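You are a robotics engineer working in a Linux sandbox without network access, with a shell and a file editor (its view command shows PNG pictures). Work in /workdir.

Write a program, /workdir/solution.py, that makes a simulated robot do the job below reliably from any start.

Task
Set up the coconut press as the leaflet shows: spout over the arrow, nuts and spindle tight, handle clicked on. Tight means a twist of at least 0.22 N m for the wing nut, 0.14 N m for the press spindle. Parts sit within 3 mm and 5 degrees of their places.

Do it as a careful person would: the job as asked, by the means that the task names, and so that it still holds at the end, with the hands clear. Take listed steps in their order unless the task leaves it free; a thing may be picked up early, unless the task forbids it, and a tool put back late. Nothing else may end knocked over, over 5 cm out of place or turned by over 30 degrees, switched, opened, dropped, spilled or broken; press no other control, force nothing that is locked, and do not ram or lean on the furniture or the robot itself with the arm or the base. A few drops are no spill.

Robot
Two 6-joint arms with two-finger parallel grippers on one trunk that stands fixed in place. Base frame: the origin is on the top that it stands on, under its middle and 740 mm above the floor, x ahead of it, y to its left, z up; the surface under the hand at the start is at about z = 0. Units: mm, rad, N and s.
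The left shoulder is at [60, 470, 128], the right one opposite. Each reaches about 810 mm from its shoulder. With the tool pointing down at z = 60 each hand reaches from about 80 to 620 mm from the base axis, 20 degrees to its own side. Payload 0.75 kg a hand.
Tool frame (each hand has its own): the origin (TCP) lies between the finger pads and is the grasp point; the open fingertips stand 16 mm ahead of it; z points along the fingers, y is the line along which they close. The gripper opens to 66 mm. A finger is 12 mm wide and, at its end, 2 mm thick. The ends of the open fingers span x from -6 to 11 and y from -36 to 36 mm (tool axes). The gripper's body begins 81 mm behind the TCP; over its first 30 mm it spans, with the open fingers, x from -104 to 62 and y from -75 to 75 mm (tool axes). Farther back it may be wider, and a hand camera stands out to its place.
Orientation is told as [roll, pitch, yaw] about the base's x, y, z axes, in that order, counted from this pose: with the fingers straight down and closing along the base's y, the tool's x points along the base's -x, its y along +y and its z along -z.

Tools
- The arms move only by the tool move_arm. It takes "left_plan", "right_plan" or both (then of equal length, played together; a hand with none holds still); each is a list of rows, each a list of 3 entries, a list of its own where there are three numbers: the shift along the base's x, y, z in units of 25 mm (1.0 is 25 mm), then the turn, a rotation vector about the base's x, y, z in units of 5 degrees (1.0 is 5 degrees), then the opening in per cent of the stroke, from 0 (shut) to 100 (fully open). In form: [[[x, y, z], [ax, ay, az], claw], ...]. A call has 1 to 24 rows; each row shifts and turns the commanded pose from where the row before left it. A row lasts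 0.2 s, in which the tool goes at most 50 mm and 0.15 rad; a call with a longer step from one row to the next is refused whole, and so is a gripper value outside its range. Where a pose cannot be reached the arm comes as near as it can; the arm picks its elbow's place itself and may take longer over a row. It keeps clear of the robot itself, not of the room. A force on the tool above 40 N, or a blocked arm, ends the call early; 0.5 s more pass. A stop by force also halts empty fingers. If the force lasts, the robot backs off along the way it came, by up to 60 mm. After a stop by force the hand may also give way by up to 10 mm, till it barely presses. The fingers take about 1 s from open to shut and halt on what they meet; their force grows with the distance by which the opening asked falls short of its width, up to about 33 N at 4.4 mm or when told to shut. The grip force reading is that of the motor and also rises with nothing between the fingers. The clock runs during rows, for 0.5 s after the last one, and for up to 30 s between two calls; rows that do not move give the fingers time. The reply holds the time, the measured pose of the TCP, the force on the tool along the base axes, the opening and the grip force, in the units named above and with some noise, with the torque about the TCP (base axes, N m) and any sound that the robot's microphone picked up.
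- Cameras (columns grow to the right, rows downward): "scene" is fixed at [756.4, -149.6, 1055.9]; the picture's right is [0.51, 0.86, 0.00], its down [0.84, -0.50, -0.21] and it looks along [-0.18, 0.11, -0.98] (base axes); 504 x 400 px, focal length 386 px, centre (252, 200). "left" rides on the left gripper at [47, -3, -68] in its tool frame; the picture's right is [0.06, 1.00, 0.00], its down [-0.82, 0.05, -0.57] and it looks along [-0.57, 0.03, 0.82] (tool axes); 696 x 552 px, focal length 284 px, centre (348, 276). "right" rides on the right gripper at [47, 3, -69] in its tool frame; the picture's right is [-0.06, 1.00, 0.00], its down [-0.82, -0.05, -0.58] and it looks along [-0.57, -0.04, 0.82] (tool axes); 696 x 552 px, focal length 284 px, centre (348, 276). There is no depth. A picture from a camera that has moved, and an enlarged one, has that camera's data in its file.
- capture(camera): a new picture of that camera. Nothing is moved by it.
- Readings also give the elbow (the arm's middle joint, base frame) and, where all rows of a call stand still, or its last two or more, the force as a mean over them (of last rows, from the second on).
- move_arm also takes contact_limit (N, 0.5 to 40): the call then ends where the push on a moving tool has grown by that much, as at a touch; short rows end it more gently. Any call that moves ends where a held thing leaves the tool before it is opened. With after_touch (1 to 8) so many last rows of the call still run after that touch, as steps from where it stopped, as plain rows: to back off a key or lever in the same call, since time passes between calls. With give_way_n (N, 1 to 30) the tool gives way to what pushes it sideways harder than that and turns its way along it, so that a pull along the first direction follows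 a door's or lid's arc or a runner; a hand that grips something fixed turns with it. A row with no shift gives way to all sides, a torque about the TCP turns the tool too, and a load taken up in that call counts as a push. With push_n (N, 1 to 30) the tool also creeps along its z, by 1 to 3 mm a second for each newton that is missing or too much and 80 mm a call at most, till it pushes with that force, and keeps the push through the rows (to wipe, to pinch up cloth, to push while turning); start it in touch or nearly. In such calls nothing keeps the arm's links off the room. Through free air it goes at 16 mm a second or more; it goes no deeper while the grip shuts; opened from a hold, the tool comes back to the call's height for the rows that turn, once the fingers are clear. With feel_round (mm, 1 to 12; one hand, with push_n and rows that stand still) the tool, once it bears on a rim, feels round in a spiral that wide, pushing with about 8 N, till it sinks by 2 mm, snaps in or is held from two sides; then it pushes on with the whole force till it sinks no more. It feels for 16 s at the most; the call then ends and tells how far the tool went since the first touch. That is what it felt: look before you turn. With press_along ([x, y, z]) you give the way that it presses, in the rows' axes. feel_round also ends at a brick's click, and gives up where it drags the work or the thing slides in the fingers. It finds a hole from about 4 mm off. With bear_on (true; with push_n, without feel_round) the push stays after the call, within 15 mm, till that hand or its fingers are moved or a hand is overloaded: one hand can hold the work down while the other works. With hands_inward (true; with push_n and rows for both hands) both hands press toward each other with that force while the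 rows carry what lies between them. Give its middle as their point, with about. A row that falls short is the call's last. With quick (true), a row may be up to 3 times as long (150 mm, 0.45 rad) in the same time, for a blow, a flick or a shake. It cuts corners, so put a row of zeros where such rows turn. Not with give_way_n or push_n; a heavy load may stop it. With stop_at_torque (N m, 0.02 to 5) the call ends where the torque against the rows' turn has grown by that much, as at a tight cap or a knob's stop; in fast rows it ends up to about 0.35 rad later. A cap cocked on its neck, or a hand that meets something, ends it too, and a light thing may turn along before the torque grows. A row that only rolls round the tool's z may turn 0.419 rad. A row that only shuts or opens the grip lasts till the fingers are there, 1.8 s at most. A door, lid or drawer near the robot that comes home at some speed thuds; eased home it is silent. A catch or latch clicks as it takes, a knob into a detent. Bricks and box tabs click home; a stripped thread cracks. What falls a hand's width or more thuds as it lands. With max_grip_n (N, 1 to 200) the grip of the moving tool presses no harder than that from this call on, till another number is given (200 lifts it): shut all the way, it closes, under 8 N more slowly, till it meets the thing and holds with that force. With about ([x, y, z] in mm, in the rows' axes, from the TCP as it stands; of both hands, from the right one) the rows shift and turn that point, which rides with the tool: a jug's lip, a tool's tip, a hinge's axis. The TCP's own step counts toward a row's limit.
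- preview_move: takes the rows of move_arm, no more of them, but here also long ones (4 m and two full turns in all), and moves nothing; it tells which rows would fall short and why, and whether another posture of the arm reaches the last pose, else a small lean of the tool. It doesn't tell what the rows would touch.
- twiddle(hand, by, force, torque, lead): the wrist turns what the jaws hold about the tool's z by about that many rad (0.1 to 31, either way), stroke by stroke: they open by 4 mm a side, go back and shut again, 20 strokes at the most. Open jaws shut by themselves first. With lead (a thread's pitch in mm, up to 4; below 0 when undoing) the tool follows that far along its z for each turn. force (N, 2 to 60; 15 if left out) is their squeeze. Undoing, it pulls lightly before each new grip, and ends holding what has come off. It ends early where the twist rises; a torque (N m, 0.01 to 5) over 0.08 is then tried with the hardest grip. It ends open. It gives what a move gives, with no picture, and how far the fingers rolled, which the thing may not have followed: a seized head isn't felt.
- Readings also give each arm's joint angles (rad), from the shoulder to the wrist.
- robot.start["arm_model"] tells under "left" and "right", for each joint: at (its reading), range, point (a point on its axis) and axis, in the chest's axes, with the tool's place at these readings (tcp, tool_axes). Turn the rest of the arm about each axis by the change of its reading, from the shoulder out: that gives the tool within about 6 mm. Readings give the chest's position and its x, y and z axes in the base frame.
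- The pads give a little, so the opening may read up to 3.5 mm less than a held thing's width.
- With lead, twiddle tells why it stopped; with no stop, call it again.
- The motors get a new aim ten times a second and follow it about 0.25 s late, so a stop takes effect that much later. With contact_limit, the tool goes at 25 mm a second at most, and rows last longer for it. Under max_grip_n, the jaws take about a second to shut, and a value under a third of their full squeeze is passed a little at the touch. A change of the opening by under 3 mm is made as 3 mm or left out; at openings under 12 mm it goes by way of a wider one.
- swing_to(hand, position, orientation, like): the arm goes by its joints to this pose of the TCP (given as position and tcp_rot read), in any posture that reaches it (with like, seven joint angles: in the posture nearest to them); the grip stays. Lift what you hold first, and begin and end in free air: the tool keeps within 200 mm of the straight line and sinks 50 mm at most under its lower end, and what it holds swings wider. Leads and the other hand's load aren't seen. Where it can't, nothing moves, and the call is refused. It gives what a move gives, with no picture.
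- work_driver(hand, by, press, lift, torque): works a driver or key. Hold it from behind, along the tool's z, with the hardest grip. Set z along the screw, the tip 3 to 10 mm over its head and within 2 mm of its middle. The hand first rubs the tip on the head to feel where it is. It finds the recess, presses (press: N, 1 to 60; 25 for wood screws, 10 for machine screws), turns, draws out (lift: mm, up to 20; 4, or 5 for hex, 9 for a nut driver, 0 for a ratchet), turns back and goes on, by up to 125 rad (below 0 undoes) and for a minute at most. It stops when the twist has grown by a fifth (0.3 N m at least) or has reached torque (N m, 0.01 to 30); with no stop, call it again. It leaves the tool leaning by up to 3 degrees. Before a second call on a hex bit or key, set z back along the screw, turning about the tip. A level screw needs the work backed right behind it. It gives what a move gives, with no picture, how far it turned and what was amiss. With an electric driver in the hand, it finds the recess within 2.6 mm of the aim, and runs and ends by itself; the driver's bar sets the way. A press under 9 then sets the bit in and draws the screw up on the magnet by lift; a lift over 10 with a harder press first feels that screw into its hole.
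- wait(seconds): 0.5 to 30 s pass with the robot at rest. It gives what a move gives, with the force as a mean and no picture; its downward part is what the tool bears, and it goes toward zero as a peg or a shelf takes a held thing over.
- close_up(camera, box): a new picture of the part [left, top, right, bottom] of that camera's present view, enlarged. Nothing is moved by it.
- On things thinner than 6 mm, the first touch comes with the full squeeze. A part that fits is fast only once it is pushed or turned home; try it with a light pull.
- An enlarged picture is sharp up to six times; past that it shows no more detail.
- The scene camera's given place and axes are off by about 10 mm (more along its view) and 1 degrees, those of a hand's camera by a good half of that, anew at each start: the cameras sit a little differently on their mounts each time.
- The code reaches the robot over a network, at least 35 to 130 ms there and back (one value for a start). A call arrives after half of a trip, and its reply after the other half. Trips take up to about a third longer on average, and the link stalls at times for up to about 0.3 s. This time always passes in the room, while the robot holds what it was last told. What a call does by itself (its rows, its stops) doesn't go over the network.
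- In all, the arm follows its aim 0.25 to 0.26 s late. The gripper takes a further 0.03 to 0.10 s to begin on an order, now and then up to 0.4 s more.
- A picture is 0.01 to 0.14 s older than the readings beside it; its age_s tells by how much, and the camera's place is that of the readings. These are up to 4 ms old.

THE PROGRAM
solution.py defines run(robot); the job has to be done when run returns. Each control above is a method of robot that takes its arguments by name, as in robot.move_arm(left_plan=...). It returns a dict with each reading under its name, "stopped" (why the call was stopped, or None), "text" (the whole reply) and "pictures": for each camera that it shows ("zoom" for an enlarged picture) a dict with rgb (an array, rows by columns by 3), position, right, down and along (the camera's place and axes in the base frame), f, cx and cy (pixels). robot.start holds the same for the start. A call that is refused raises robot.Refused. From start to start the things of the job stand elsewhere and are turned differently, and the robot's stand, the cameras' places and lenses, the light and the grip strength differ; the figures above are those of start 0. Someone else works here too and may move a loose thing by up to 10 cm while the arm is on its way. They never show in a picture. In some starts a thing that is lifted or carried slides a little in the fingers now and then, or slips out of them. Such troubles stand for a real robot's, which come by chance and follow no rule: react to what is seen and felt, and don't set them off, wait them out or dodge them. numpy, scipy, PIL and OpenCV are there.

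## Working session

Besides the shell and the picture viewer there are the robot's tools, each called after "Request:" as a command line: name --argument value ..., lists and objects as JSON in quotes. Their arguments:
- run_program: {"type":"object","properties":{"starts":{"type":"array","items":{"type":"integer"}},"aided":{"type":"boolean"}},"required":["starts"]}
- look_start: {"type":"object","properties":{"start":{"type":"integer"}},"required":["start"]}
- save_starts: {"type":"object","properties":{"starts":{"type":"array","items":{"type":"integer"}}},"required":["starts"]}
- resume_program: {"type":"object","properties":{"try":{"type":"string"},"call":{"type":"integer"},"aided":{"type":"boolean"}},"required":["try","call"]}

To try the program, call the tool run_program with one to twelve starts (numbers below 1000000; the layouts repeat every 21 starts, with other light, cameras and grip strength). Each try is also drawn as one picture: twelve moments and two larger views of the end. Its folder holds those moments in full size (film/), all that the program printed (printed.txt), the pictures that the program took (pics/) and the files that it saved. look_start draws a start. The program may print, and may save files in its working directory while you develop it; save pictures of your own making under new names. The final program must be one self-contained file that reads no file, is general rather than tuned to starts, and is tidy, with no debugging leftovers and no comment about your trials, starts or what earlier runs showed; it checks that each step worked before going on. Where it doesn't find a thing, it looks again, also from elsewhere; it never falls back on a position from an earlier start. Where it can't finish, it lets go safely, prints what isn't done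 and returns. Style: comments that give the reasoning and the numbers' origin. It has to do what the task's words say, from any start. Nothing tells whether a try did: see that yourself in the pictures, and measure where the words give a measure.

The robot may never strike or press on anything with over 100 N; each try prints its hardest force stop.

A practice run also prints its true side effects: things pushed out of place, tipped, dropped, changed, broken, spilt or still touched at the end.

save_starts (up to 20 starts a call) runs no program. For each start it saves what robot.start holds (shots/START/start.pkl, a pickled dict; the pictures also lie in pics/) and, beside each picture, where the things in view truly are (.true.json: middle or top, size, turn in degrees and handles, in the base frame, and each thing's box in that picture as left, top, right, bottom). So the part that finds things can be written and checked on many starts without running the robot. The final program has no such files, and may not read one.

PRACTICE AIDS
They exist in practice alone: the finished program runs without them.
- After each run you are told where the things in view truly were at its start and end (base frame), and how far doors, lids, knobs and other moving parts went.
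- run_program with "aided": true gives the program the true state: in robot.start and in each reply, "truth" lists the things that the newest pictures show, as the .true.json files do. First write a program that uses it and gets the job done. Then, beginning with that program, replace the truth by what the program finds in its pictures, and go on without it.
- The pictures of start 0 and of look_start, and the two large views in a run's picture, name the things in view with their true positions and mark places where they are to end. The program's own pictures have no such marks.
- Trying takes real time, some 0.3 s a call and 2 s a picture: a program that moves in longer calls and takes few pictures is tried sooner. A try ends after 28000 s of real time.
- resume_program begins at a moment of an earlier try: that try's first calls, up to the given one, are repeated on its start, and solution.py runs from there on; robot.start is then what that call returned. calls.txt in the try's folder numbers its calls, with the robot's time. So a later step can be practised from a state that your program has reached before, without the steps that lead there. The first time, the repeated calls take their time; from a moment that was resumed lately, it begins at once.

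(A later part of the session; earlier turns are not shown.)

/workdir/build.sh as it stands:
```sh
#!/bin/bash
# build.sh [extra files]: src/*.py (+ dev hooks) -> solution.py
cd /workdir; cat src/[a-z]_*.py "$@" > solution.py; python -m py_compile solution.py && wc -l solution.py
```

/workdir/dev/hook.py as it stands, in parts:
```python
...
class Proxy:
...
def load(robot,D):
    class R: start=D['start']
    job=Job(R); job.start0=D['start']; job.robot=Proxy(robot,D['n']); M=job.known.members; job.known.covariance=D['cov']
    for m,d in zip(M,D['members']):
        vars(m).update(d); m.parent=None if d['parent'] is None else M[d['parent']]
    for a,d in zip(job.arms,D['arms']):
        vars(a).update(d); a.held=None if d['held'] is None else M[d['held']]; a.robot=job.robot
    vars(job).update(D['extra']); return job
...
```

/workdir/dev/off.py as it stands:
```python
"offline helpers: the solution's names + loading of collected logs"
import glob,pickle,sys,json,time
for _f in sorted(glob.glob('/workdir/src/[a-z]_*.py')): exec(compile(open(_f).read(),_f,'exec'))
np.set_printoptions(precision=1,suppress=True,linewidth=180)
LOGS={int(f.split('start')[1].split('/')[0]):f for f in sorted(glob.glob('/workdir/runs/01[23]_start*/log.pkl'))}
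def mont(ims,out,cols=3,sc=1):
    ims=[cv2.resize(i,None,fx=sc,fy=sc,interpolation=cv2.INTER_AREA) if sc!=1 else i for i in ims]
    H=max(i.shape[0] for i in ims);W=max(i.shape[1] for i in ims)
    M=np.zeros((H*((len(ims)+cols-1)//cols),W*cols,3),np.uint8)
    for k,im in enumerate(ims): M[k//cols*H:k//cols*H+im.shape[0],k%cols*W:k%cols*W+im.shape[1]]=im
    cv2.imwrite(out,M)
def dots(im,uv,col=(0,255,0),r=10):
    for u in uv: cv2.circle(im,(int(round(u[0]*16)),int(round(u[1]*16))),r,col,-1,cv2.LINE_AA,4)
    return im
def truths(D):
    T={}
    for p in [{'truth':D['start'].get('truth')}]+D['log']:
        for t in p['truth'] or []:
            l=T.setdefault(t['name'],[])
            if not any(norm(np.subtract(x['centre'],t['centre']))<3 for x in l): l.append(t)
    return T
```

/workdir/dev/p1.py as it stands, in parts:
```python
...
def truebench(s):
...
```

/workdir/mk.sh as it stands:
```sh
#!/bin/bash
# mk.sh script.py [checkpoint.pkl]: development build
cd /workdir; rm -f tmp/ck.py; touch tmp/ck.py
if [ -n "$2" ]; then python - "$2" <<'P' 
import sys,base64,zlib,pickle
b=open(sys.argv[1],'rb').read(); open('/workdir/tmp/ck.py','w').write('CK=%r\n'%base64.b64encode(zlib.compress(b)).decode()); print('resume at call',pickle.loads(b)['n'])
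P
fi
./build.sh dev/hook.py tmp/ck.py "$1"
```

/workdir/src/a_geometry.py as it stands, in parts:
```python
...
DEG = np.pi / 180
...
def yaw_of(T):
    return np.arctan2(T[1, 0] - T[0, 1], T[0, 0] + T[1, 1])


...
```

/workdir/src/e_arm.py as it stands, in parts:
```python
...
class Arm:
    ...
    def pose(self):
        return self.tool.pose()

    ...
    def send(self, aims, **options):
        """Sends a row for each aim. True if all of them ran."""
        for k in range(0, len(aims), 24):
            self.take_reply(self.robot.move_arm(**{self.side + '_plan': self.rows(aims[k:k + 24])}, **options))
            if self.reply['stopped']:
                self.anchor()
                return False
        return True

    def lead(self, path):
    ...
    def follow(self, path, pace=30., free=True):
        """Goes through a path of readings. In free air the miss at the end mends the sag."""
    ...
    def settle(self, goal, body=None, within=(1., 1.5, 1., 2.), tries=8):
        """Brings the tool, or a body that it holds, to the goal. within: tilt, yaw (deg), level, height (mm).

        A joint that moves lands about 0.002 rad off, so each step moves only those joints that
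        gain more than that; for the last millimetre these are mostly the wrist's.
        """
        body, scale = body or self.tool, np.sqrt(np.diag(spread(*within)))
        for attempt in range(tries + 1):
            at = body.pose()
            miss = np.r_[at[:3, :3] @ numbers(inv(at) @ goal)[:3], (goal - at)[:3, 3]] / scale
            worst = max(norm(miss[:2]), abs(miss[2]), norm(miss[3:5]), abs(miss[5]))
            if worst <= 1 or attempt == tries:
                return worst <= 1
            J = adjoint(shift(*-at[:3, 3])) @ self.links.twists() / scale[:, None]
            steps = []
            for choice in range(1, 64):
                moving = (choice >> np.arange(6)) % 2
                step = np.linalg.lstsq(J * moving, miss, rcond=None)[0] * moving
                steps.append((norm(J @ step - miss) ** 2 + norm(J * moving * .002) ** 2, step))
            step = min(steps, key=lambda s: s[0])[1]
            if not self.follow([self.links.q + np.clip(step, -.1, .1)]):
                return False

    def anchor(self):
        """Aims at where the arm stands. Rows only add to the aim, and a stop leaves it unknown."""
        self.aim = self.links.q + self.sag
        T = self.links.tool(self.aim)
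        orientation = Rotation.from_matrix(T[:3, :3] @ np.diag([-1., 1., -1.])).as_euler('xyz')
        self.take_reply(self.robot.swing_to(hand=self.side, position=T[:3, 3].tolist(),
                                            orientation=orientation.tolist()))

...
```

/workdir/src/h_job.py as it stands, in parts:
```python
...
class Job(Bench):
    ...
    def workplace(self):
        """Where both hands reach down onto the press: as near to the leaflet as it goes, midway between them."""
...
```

```bash
cd /workdir && cat runs/030_start1/printed.txt | cut -c1-200; cat dev/p1.py dev/p2.py
```

```text
   [712] left sees handle 0.85 n190 moved [-7.  -1.1  0.1] [ 0.6 -1.8  0.3] err [-2.1 -2.2  1.1] yaw -0.8 tilt 0.5/1
twisted   handle [-1.1  1.1 18.9] 1.0775653671434744 -5.292397591613691 [([349.0, 13.0, 158.0], 34.0, 0), ([349.0, 14.0, 214.0], 119.0, 1)]
   [716] left sees handle 0.09 n204 NO moved [-4.3 -0.9 -1.8] [-0.8 -2.5  0.1] err [-205.2  -25.5  217.5] yaw 2.9 tilt 0.7/180
up   handle [-2.9  1.  29.6] 1.3424298021395227 -5.572396565886256 [([349.0, 13.0, 158.0], 34.0, 0), ([551.0, 39.0, 8.0], -65.0, 180)]
lean 12.0
  press 6 1262.7 [ 1.5 -1.6  7.1] None [289.6, 110.5, 616.6] [0.223, -1.222, -1.281] ['left hand out of reach, approached as far as the arm can: row 1 (row 1: joint 3 at its end (1 is at the shoulder)
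  press 10 1263.5 [ 1.  -0.8  2.7] None [289.6, 110.4, 617.0] [0.225, -1.223, -1.283] ['left hand out of reach, approached as far as the arm can: row 1 (row 1: joint 3 at its end (1 is at the shoulder
  press 12 1264.4 [ 1.3 -0.4  4.3] None [289.6, 110.3, 617.0] [0.225, -1.223, -1.283] ['left hand out of reach, approached as far as the arm can: row 1 (row 1: joint 3 at its end (1 is at the shoulder
  press 14 1265.2 [-0.2 -1.   4. ] None [289.6, 110.3, 617.0] [0.225, -1.223, -1.283] ['left hand out of reach, approached as far as the arm can: row 1 (row 1: joint 3 at its end (1 is at the shoulder
  press 16 1266.0 [-0.3  0.5 -1. ] None [289.7, 109.6, 618.3] [0.23, -1.231, -1.288] ['left hand out of reach, approached as far as the arm can: row 1 (row 1: joint 3 at its end (1 is at the shoulder)
  press 18 1266.9 [0.2 0.6 0.3] None [289.7, 109.6, 618.4] [0.23, -1.231, -1.288] ['left hand out of reach, approached as far as the arm can: row 1 (row 1: joint 3 at its end (1 is at the shoulder); s
  press 21 1267.7 [0.  0.5 0.7] None [289.7, 109.6, 618.4] [0.23, -1.231, -1.288] ['left hand out of reach, approached as far as the arm can: row 1 (row 1: joint 3 at its end (1 is at the shoulder); s
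  press 24 1268.6 [ 0.2 -0.6  1.9] None [289.7, 109.6, 618.4] [0.23, -1.231, -1.288] ['left hand out of reach, approached as far as the arm can: row 1 (row 1: joint 3 at its end (1 is at the shoulder)
  press 27 1269.4 [ 1.4 -2.7  6.5] None [290.7, 108.2, 616.9] [0.227, -1.229, -1.286] ['left hand out of reach, approached as far as the arm can: row 1 (row 1: joint 3 at its end (1 is at the shoulder
   [735] left sees handle 0.00 n0 NO moved [0. 0. 0.] [0. 0. 0.] err [-205.   -25.6  217.7] yaw 2.9 tilt 0.8/180
   [735] left sees beam 0.00 n0 NO moved [0. 0. 0.] [0. 0. 0.] err [-2.5 -2.8  0.5] yaw -0.0 tilt 0.1/0
pressed   handle [-2.9  1.  29.6] 1.3424298021395227 -5.572396565886256 [([349.0, 13.0, 158.0], 34.0, 0), ([551.0, 39.0, 8.0], -65.0, 180)]
   [738] left sees handle 0.00 n0 NO moved [0. 0. 0.] [0. 0. 0.] err [-205.   -25.6  217.7] yaw 2.9 tilt 0.8/180
   [738] left sees beam 0.00 n0 NO moved [0. 0. 0.] [0. 0. 0.] err [-2.5 -2.8  0.5] yaw -0.0 tilt 0.1/0
up   handle [-2.9  1.  29.6] 1.3424298021395227 -5.572396565886256 [([349.0, 13.0, 158.0], 34.0, 0), ([551.0, 39.0, 8.0], -65.0, 180)]
0.0
  press -3 1290.5 [-0.8 -1.  -2.5] [-0.71, -0.11, -2.85] [270.2, 148.8, 658.9] [0.225, -1.34, -1.23] ['left hand out of reach, approached as far as the arm can: row 2 (row 2: the arm is stretched; sho
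   [755] left sees handle 0.00 n0 NO moved [0. 0. 0.] [0. 0. 0.] err [-205.   -25.6  217.7] yaw 2.9 tilt 0.8/180
   [755] left sees beam 0.00 n0 NO moved [0. 0. 0.] [0. 0. 0.] err [-2.5 -2.8  0.5] yaw -0.0 tilt 0.1/0
pulled   handle [-2.9  1.  29.6] 1.3424298021395227 -5.572396565886256 [([349.0, 13.0, 158.0], 34.0, 0), ([551.0, 39.0, 8.0], -65.0, 180)]
from s1 import *
def truebench(s):
    st=pickle.load(open(f'../shots/{s}/start.pkl','rb')); r=R(); r.start=st; b=Bench(r); TT={}
    for f in ('scene','left','right'):
        for x in json.load(open(f'../shots/{s}/pics/000_{f}.true.json'))['things']:
            l=TT.setdefault(x['name'],[])
            if not any(norm(np.subtract(x['centre'],y['centre']))<3 for y in l): l.append(x)
    for t in b.things:
        l=TT.get(NAMES[t.name]); k=1 if t is b.nuts[1] else 0
        if not l or len(l)<=k: continue
        x=l[k]; t.place=shift(*x['centre'])@spin(2,x['yaw']*DEG)@shift(*-np.array(OFF[t.name])); t.found=True
    if not b.rack.found: b.rack.place=b.beam.pose()@shift(20,100,-29); b.rack.found=True
    if not b.board.found: b.board.place=shift(530,-235 if s!=2 else -275,0)@spin(2,np.pi/2); b.board.found=True
    for t,o in((b.nuts[0],(-85,-20,29)),(b.nuts[1],(-10,-20,29)),(b.spindle,(60,60,5)),(b.handle,(-50,80,29))): t.place=b.rack.pose()@shift(*o); t.found=True
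    for a,y in zip(b.arms,(500,-500)): a.links.q=a.angles(shift(300,y,260)@pointing(0))
    return b
def desc(G):
    z=G[:3,2]; return f'{np.arcsin(-G[2,0])/DEG:.0f}/{np.arcsin(G[2,1])/DEG:.0f}'
if __name__=='__main__':
  Y=float(sys.argv[1])
  for s in [int(a) for a in sys.argv[2:]] or range(20):
    b=truebench(s); t0=time.time(); L=b.leaflet.pose()
    for y in np.arange(Y,-50,-5):
        B=shift(0,y,0)@spin(2,yaw_of(L)); B[0,3]=L[0,3]+(78-(y-L[1,3])*np.cos(yaw_of(L))*-1)
        if apart(b.base.shape,B,b.rack.shape,b.rack.pose())>8: break
    b.base.place=B; out=f'{s} P0 {B[:2,3]}'
    for t,seat,rises,lift in((b.pan,(0,0,18),(0,155),25),(b.basket,(0,0,21.5),(0,150),25),(b.bundle,(0,0,58),(0,115),25),(b.plate,(0,0,76.5),(0,95),25),(b.beam,(0,0,133),(0,40),20),(b.nuts[0],(72,0,158),(0,15),25),(b.nuts[1],(-72,0,158),(0,15),25),(b.spindle,(0,0,123),(0,60),35),(b.handle,(0,0,186),(0,30),25)):
        goal=B@shift(*seat); t1=time.time()
        p=plan_transfer(b,t,lift,[goal@S for S in twins(t.period if 'nut' not in t.name and t is not b.spindle else 0)],rises,b.arms)
        out+=f' | {t.name[:4]} '+(f'{p[0].side[0]}{desc(p[1])}' if p else 'NONE'); t.place=goal@(shift(z=-36.5) if t is b.bundle else np.eye(4))
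    print(out,round(time.time()-t0),flush=True)
from p1 import *
for s in range(20):
    b=truebench(s); b.__class__=Job; t0=time.time(); g=b.workplace(); out=f'{s} {g[:2,3]}'
    for a in b.arms:
        try: G=b.post_grasp(a,g); z=(b.base.pose()@G)[:3,2]; out+=f' | z{G[2,3]:.0f} lean {desc(G)} az {np.arctan2(z[1],z[0])/DEG:.0f}'
        except Trouble as e: out+=' | '+str(e)
    print(out,round(time.time()-t0))
```

```bash
cd /workdir && head -22 runs/030_start1/trace.txt | cut -c1-150; sed -n 700,716p runs/029_start1/calls.txt; grep -c . runs/029_start1/calls.txt
```

```text
711 left rows 1 p [354.6  15.5 224.3] f [-1.8  1.6 -1.6] tq [-0.02, -0.03, 0.04] gap 22.8 32.6
713 left rows 1 p [353.4  17.4 234.3] f [-2.4  3.1  0. ] tq [-0.04, 0.01, 0.06] gap 22.8 33.4
714 left rows 1 p [353.3  17.9 235.1] f [-1.2  2.7 -0.3] tq [-0.02, -0.01, 0.06] gap 39.8 0.0
715 left rows 3 p [348.   27.3 256.9] f [ 0.   0.1 -0.6] tq [-0.01, 0.0, 0.07] gap 39.8 0.0
717 left rows 1 p [347.3  28.3 260.3] f [ 0.1  0.1 -1. ] tq [0.03, 0.05, 0.02] gap 15.8 0.0
718 left rows 2 p [347.4  26.  288.4] f [-0.3 -1.3 -1. ] tq [0.07, 0.0, -0.07] gap 15.8 0.0
719 left rows 2 p [348.   27.7 328.5] f [-0.1 -0.1  0.6] tq [-0.06, 0.0, -0.04] gap 15.8 0.1
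720 left rows 2 p [345.1  28.9 372.2] f [ 1.2 -1.2 -1.2] tq [0.06, 0.01, -0.04] gap 15.8 0.0
721 left rows 2 p [341.6  40.2 430.1] f [ 0.6  0.5 -2.2] tq [-0.01, 0.04, 0.02] gap 15.8 0.1
722 left rows 2 p [331.9  50.  476.2] f [-0.3  1.3 -3.4] tq [0.06, -0.04, -0.01] gap 15.8 0.1
723 left rows 2 p [322.8  64.8 519.6] f [-1.4  1.7 -4.4] tq [0.03, 0.1, 0.04] gap 15.8 0.0
724 left rows 2 p [309.8  82.8 563.9] f [ 1.6 -3.1  2.9] tq [0.09, 0.04, 0.06] gap 15.8 0.1
725 left rows 2 p [289.9 110.5 616.9] f [ 1.4 -1.3  4.6] tq [-0.04, -0.04, 0.05] gap 15.8 0.1
726 left rows 12 p [289.6 110.5 616.6] f [ 1.5 -1.6  7.1] tq [-0.06, -0.06, 0.03] gap 15.8 0.0
727 left rows 12 p [289.6 110.4 617. ] f [ 1.  -0.8  2.7] tq [0.06, 0.09, 0.01] gap 15.8 0.0
728 left rows 12 p [289.6 110.3 617. ] f [ 1.3 -0.4  4.3] tq [0.07, 0.02, -0.01] gap 15.8 0.1
729 left rows 12 p [289.6 110.3 617. ] f [-0.2 -1.   4. ] tq [0.07, 0.06, -0.01] gap 15.8 0.0
730 left rows 12 p [289.7 109.6 618.3] f [-0.3  0.5 -1. ] tq [0.07, 0.07, 0.04] gap 15.8 0.0
731 left rows 12 p [289.7 109.6 618.4] f [0.2 0.6 0.3] tq [0.05, 0.04, 0.04] gap 15.8 0.0
732 left rows 12 p [289.7 109.6 618.4] f [0.  0.5 0.7] tq [0.03, 0.04, -0.01] gap 15.8 0.0
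733 left rows 12 p [289.7 109.6 618.4] f [ 0.2 -0.6  1.9] tq [0.03, 0.1, -0.02] gap 15.8 0.1
734 left rows 12 p [290.7 108.2 616.9] f [ 1.4 -2.7  6.5] tq [-0.06, -0.02, 0.04] gap 15.8 0.0
700 1235.9 s close_up
701 1236.9 s close_up
702 1237.5 s close_up
703 1239.1 s move_arm
704 1239.2 s close_up
705 1240.5 s move_arm
706 1241.7 s move_arm
707 1242.6 s swing_to
708 1245.3 s move_arm
709 1246.1 s swing_to
710 1246.3 s close_up
711 1247.1 s close_up
712 1247.9 s close_up
713 1248.8 s move_arm
714 1249.6 s move_arm
715 1250.5 s move_arm
716 1251.5 s move_arm
785
```

```bash
cd /workdir && python - <<'E'
s=open('src/e_arm.py').read()
s=s.replace("""            if not self.follow([self.links.q + np.clip(step, -.1, .1)]):""","""            if not self.follow([self.links.q + step / max(np.abs(step).max() / .15, 1)]):""")
s=s.replace("""            if self.reply['stopped']:
                self.anchor()
                return False
        return True
""","""            stopped = self.reply['stopped']
            if stopped or 'out of reach' in self.reply['text']:
                self.anchor()
            if stopped:
                return False
        return True
""")
open('src/e_arm.py','w').write(s)
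s=open('dev/hook.py').read()
s=s.replace("job.robot=Proxy(robot,D['n'])","job.robot=Proxy(robot,globals().get('AT') or D['n'])")
open('dev/hook.py','w').write(s)
E
./mk.sh dev/r7.py runs/029_start1/ck_regrip.pkl; grep -n "stopped" src/*.py
```

```text
resume at call 710
1675 solution.py
src/e_arm.py:112:            stopped = self.reply['stopped']
src/e_arm.py:113:            if stopped or 'out of reach' in self.reply['text']:
src/e_arm.py:115:            if stopped:
src/h_job.py:15:                raise Trouble(f"the {arm.side} arm was stopped: {arm.reply['stopped']}")
src/h_job.py:155:        if reply['stopped']:
src/h_job.py:156:            raise Trouble(f"the arms were stopped: {reply['stopped']}")
```

Request:
resume_program --try "029_start1" --call 707 --aided true

```text
start 1: the program ran to its end; ended at 1291 s after 28 calls; force stops 0; side effects: press handle is still touched; picture: runs/031_start1/film.png
truly, at the start (base frame, mm): coconut press base middle [530.0, 59.0, 80.0], turned 88.0 degrees; drip pan middle [599.0, -180.0, 23.0], turned 90.0 degrees; pierced basket middle [399.0, -335.0, 45.0], turned -38.0 degrees; grated coconut bundle middle [646.0, -292.0, 38.0], turned 78.0 degrees; pressing plate middle [527.0, -306.0, 28.0], turned 15.0 degrees; cross beam middle [656.0, 329.0, 41.0], turned 92.0 degrees; wing nut middle [578.0, 262.0, 40.0], turned 92.0 degrees; wing nut middle [576.0, 336.0, 40.0], turned 92.0 degrees; press spindle middle [493.0, 404.0, 49.0], turned 92.0 degrees; red press handle middle [477.0, 293.0, 37.0], turned 92.0 degrees; coconut press leaflet middle [178.0, 41.0, 133.0], turned 88.0 degrees; press parts rack middle [555.0, 346.0, 15.0], turned 92.0 degrees; press parts board middle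 [530.0, -235.0, 5.0], turned 90.0 degrees
truly, at the end (base frame, mm): coconut press base middle [349.0, 13.0, 80.0], turned 88.0 degrees; drip pan middle [364.0, 12.0, 31.0], turned 87.0 degrees; pierced basket middle [350.0, 13.0, 57.0], turned 68.0 degrees; pressing plate middle [350.0, 13.0, 95.0], turned -50.0 degrees; cross beam middle [349.0, 13.0, 145.0], turned 87.0 degrees; wing nut middle [352.0, 85.0, 162.0], turned 36.0 degrees; wing nut middle [346.0, -59.0, 162.0], turned 17.0 degrees; press spindle middle [349.0, 13.0, 158.0], turned 34.0 degrees; red press handle middle [350.0, 12.0, 235.0], turned 119.0 degrees; coconut press leaflet middle [178.0, 41.0, 133.0], turned 88.0 degrees; press parts board middle [530.0, -235.0, 5.0], turned 90.0 degrees
   [712] left sees handle 0.84 n189 moved [-7.2 -1.   0.1] [ 0.4 -1.8  0.4] err [-2.5 -2.3  1.7] yaw -0.2 tilt 0.5/0
twisted   handle [-0.3  0.2  2.4] 1.0622798865561884 -5.682341283803225 [([349.0, 13.0, 158.0], 34.0, 0), ([349.0, 13.0, 197.0], 118.0, 0)]
up   handle [-0.4  0.1  1.7] 0.9661136596606333 -5.432217325908064 [([349.0, 13.0, 158.0], 34.0, 0), ([349.0, 13.0, 197.0], 118.0, 0)]
lean 9.0
  press 6 1254.2 [ 3.6 -5.2  7.8] [4.2, -6.24, 6.9] [351.0, 18.3, 222.5] [-0.035, -0.164, -1.04] []
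  press 10 1257.3 [ 2.1 -4.4 12.3] [3.1, -4.7, 11.11] [350.8, 18.6, 222.4] [-0.033, -0.181, -1.04] []
  press 12 1260.3 [ 2.9 -2.9 15.5] [2.56, -3.88, 14.08] [350.8, 18.6, 222.4] [-0.033, -0.195, -1.038] []
  press 14 1263.4 [ 0.9 -2.5 16.3] [1.95, -2.99, 16.16] [350.7, 18.7, 222.3] [-0.033, -0.202, -1.039] []
  press 16 1266.4 [ 1.4 -2.1 18.7] [1.32, -2.02, 18.08] [350.3, 18.7, 221.9] [-0.033, -0.213, -1.037] []
   [725] heard: snap
  press 18 1269.5 [ 2.  -0.6 20.7] [1.19, -1.13, 20.89] [350.3, 18.9, 221.5] [-0.031, -0.218, -1.036] ['heard: snap']
pressed   handle [-0.2  0.1  0.7] 0.7544922512681085 -5.608549812994512 [([349.0, 13.0, 158.0], 34.0, 0), ([349.0, 13.0, 196.0], 118.0, 0)]
up   handle [0.3 0.1 0.2] 1.1131616328900047 -5.476792694100851 [([349.0, 13.0, 158.0], 34.0, 0), ([349.0, 13.0, 196.0], 118.0, 0)]
22.8
  press -3 1279.8 [-3.9  5.8 -6. ] [-5.66, 7.17, -6.4] [352.3, 17.3, 212.3] [-0.042, -0.106, -1.04] []
  press -6 1282.4 [ -5.9   8.6 -11.2] [-6.33, 8.4, -10.57] [352.5, 17.1, 212.3] [-0.042, -0.099, -1.04] []
  press -9 1285.1 [ -7.3   9.1 -14.6] [-6.99, 9.11, -13.44] [352.7, 17.0, 212.5] [-0.042, -0.087, -1.042] []
  press -12 1287.7 [ -7.   10.  -19.3] [-7.69, 10.27, -16.99] [352.8, 16.8, 212.7] [-0.042, -0.075, -1.044] []
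   [737] heard: pop
  press -16 1290.3 [-1.3  1.3  0.1] [-4.58, 6.36, -9.77] [353.4, 17.1, 253.1] [-0.035, -0.138, -1.047] ['left hand out of reach, approached as far as the arm can: row 9 (row 9: the arm is stretched; short by 0.0 mm and 0.0 rad)', 'heard: pop']
   [738] left sees handle 0.23 n201 NO moved [-0.8  0.1  0.4] [-2.2 -0.5  1.7] err [ -3.3  -1.9 -38.7] yaw -1.0 tilt 0.9/2
pulled   handle [0.3 0.1 0.2] 1.1206513594900542 -5.4809149078812105 [([349.0, 13.0, 158.0], 34.0, 0), ([350.0, 12.0, 235.0], 119.0, 2)]
```

```bash
cd /workdir && cat runs/031_start1/printed.txt | cut -c1-200; cat dev/s1.py | head -20
```

```text
   [712] left sees handle 0.84 n189 moved [-7.2 -1.   0.1] [ 0.4 -1.8  0.4] err [-2.5 -2.3  1.7] yaw -0.2 tilt 0.5/0
twisted   handle [-0.3  0.2  2.4] 1.0622798865561884 -5.682341283803225 [([349.0, 13.0, 158.0], 34.0, 0), ([349.0, 13.0, 197.0], 118.0, 0)]
up   handle [-0.4  0.1  1.7] 0.9661136596606333 -5.432217325908064 [([349.0, 13.0, 158.0], 34.0, 0), ([349.0, 13.0, 197.0], 118.0, 0)]
lean 9.0
  press 6 1254.2 [ 3.6 -5.2  7.8] [4.2, -6.24, 6.9] [351.0, 18.3, 222.5] [-0.035, -0.164, -1.04] []
  press 10 1257.3 [ 2.1 -4.4 12.3] [3.1, -4.7, 11.11] [350.8, 18.6, 222.4] [-0.033, -0.181, -1.04] []
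  press 12 1260.3 [ 2.9 -2.9 15.5] [2.56, -3.88, 14.08] [350.8, 18.6, 222.4] [-0.033, -0.195, -1.038] []
  press 14 1263.4 [ 0.9 -2.5 16.3] [1.95, -2.99, 16.16] [350.7, 18.7, 222.3] [-0.033, -0.202, -1.039] []
  press 16 1266.4 [ 1.4 -2.1 18.7] [1.32, -2.02, 18.08] [350.3, 18.7, 221.9] [-0.033, -0.213, -1.037] []
   [725] heard: snap
  press 18 1269.5 [ 2.  -0.6 20.7] [1.19, -1.13, 20.89] [350.3, 18.9, 221.5] [-0.031, -0.218, -1.036] ['heard: snap']
pressed   handle [-0.2  0.1  0.7] 0.7544922512681085 -5.608549812994512 [([349.0, 13.0, 158.0], 34.0, 0), ([349.0, 13.0, 196.0], 118.0, 0)]
up   handle [0.3 0.1 0.2] 1.1131616328900047 -5.476792694100851 [([349.0, 13.0, 158.0], 34.0, 0), ([349.0, 13.0, 196.0], 118.0, 0)]
22.8
  press -3 1279.8 [-3.9  5.8 -6. ] [-5.66, 7.17, -6.4] [352.3, 17.3, 212.3] [-0.042, -0.106, -1.04] []
  press -6 1282.4 [ -5.9   8.6 -11.2] [-6.33, 8.4, -10.57] [352.5, 17.1, 212.3] [-0.042, -0.099, -1.04] []
  press -9 1285.1 [ -7.3   9.1 -14.6] [-6.99, 9.11, -13.44] [352.7, 17.0, 212.5] [-0.042, -0.087, -1.042] []
  press -12 1287.7 [ -7.   10.  -19.3] [-7.69, 10.27, -16.99] [352.8, 16.8, 212.7] [-0.042, -0.075, -1.044] []
   [737] heard: pop
  press -16 1290.3 [-1.3  1.3  0.1] [-4.58, 6.36, -9.77] [353.4, 17.1, 253.1] [-0.035, -0.138, -1.047] ['left hand out of reach, approached as far as the arm can: row 9 (row 9: the arm is stretched; s
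   [738] left sees handle 0.23 n201 NO moved [-0.8  0.1  0.4] [-2.2 -0.5  1.7] err [ -3.3  -1.9 -38.7] yaw -1.0 tilt 0.9/2
pulled   handle [0.3 0.1 0.2] 1.1206513594900542 -5.4809149078812105 [([349.0, 13.0, 158.0], 34.0, 0), ([350.0, 12.0, 235.0], 119.0, 2)]
from off import *
NAMES=dict(base='coconut press base',leaflet='coconut press leaflet',board='press parts board',rack='press parts rack',pan='drip pan',basket='pierced basket',plate='pressing plate',bundle='grated coconut bundle',beam='cross beam',handle='red press handle',spindle='press spindle'); NAMES['wing nut']='wing nut'
OFF=dict(pan=(0,-14.5,13),leaflet=(0,96.5,133),base=(0,0,80),board=(0,0,5),rack=(0,0,14.5),basket=(0,0,35),plate=(0,0,18),bundle=(0,0,27.5),beam=(0,0,12),handle=(0,0,8),spindle=(0,0,44)); OFF['wing nut']=(0,0,11)
def err(thing,TT):
    c=apply(thing.pose(),OFF[thing.name]); l=TT.get(NAMES[thing.name])
    if not l: return None
    t=min(l,key=lambda t:norm(c-t['centre']))
    return np.r_[c-t['centre'],wrap(yaw_of(thing.pose())-t['yaw']*DEG,thing.period)/DEG if thing.period else 0,tilt_of(thing.pose())/DEG-t['tilt']]
class R: pass
def setq(b,p):
    for a in b.arms: a.take_pose(a.links.tool(p['q'][a.side])); a.gap=p['gap'][a.side]
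if __name__=='__main__':
  ims=[]
  for s in [int(a) for a in sys.argv[1:]] or LOGS:
    D=pickle.load(open(LOGS[s],'rb')); TT=truths(D); r=R(); r.start=D['start']; b=Bench(r); L=D['log']; setq(b,L[0])
    P={p['name']:Picture(p) for p in L[:4]}; out=f'{s}:'; t0=time.time()
    orig=b.candidates
    def cand(*a):
        global last; last=orig(*a); return last
    b.candidates=cand
```

```bash
cd /workdir; cat dev/off.py | head -30; cd dev; python - <<'E'
from p1 import *
for s in range(20):
    b=truebench(s); b.__class__=Job
    print(s,'P0',b.workplace()[:2,3].round(),' '.join(f'{t.name[:4]}({t.pose()[0,3]:.0f},{t.pose()[1,3]:.0f},{t.pose()[2,3]:.0f}'+(f';{yaw_of(t.pose())/DEG:.0f})' if t.name in('pan','rack') else ')') if t.found else t.name+'?' for t in (b.base,b.pan,b.basket,b.bundle,b.plate,b.rack,b.beam,b.board)))
E
```

```text
"offline helpers: the solution's names + loading of collected logs"
import glob,pickle,sys,json,time
for _f in sorted(glob.glob('/workdir/src/[a-z]_*.py')): exec(compile(open(_f).read(),_f,'exec'))
np.set_printoptions(precision=1,suppress=True,linewidth=180)
LOGS={int(f.split('start')[1].split('/')[0]):f for f in sorted(glob.glob('/workdir/runs/01[23]_start*/log.pkl'))}
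def mont(ims,out,cols=3,sc=1):
    ims=[cv2.resize(i,None,fx=sc,fy=sc,interpolation=cv2.INTER_AREA) if sc!=1 else i for i in ims]
    H=max(i.shape[0] for i in ims);W=max(i.shape[1] for i in ims)
    M=np.zeros((H*((len(ims)+cols-1)//cols),W*cols,3),np.uint8)
    for k,im in enumerate(ims): M[k//cols*H:k//cols*H+im.shape[0],k%cols*W:k%cols*W+im.shape[1]]=im
    cv2.imwrite(out,M)
def dots(im,uv,col=(0,255,0),r=10):
    for u in uv: cv2.circle(im,(int(round(u[0]*16)),int(round(u[1]*16))),r,col,-1,cv2.LINE_AA,4)
    return im
def truths(D):
    T={}
    for p in [{'truth':D['start'].get('truth')}]+D['log']:
        for t in p['truth'] or []:
            l=T.setdefault(t['name'],[])
            if not any(norm(np.subtract(x['centre'],t['centre']))<3 for x in l): l.append(t)
    return T
0 P0 [362.   9.] base(500,50,0) pan(600,-185,10;90) bask(363,-310,5) bund(635,-81,0) plat(571,-330,10) rack(542,330,0;84) beam(639,299,29) boar(544,-240,0)
1 P0 [353.   7.] base(530,59,0) pan(584,-180,10;90) bask(399,-335,10) bund(646,-292,10) plat(527,-306,10) rack(555,346,0;92) beam(656,329,29) boar(530,-235,0)
2 P0 [349.  11.] base(511,13,0) pan(588,-210,10;-103) bask(416,-317,10) bund(552,-352,10) plat(639,-368,10) rack(531,285,0;87) beam(630,260,29) boar(530,-275,0)
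3 P0 [387.  -8.] base(524,-23,0) pan(600,-259,10;-27) bask(394,-362,10) bund(412,-460,10) plat(546,-423,10) rack(547,239,0;92) beam(647,223,29) boar(530,-335,0)
4 P0 [359.   0.] base(534,71,0) pan(604,-212,10;85) bask(443,-345,10) bund(464,-194,10) plat(562,-313,10) rack(560,351,0;88) beam(659,327,29) boar(543,-262,0)
5 P0 [363.  11.] base(536,78,0) pan(635,-158,10;-174) bask(407,-336,10) bund(445,-175,10) plat(554,-341,10) rack(551,349,0;97) beam(653,341,29) boar(530,-235,0)
6 P0 [368.   9.] base(509,63,0) pan(609,-195,10;16) bask(399,-360,7) bund(445,-175,10) plat(612,-352,10) rack(559,339,0;90) beam(659,319,29) boar(530,-235,0)
7 P0 [362.  18.] base(535,72,0) pan(620,-174,10;34) bask(479,-275,10) bund(454,-183,10) plat(588,-340,10) rack(536,332,0;89) beam(636,310,29) boar(540,-243,0)
8 P0 [345.   6.] base(500,50,0) pan(635,-193,10;74) bask(417,-351,10) bund(633,-21,0) plat(579,-349,10) rack(539,340,0;99) beam(641,335,29) boar(532,-239,0)
9 P0 [364.  11.] base(506,76,0) pan(649,-334,10;16) bask(518,-332,10) bund(563,-150,10) plat(368,-304,6) rack(545,335,0;93) beam(646,321,29) boar(537,-251,0)
10 P0 [379.  18.] base(524,72,0) pan(627,-197,10;-92) bask(363,-362,5) bund(498,-329,10) plat(622,-323,10) rack(553,353,0;92) beam(654,337,29) boar(530,-235,0)
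11 P0 [368.   9.] base(505,75,0) pan(605,-175,10;-99) bask(409,-368,8) bund(640,36,0) plat(597,-340,10) rack(541,333,0;88) beam(640,310,29) boar(530,-235,0)
12 P0 [352.   4.] base(527,70,0) pan(572,-216,10;175) bask(480,-328,10) bund(384,-326,0) plat(573,-356,10) rack(555,342,0;85) beam(653,313,29) boar(566,-259,0)
13 P0 [361.  16.] base(511,76,0) pan(649,-148,10;-87) bask(367,-299,6) bund(462,-194,10) plat(569,-347,10) rack(560,353,0;88) beam(659,330,29) boar(530,-235,0)
14 P0 [369.  18.] base(519,77,0) pan(590,-171,10;100) bask(405,-316,10) bund(499,-329,10) plat(631,-348,10) rack(529,335,0;88) beam(628,312,29) boar(533,-270,0)
15 P0 [384.  10.] base(512,75,0) pan(637,-156,10;-112) bask(407,-312,10) bund(466,-178,10) plat(608,-352,10) rack(543,338,0;93) beam(644,323,29) boar(548,-242,0)
16 P0 [371.   7.] base(519,87,0) pan(648,-171,10;36) bask(418,-281,10) bund(461,-188,10) plat(567,-336,10) rack(552,340,0;91) beam(652,322,29) boar(542,-253,0)
17 P0 [380.  11.] base(513,69,0) pan(648,-178,10;104) bask(420,-343,10) bund(510,-338,10) plat(619,-348,10) rack(557,353,0;91) beam(657,334,29) boar(543,-245,0)
18 P0 [362.  11.] base(509,55,0) pan(553,-143,10;-18) bask(469,-301,10) bund(347,-306,0) plat(562,-339,10) rack(542,309,0;89) beam(642,287,29) boar(530,-235,0)
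19 P0 [364.  17.] base(515,67,0) pan(644,-174,10;-153) bask(382,-298,10) bund(517,-184,10) plat(593,-318,10) rack(555,327,0;88) beam(654,304,29) boar(530,-235,0)
```

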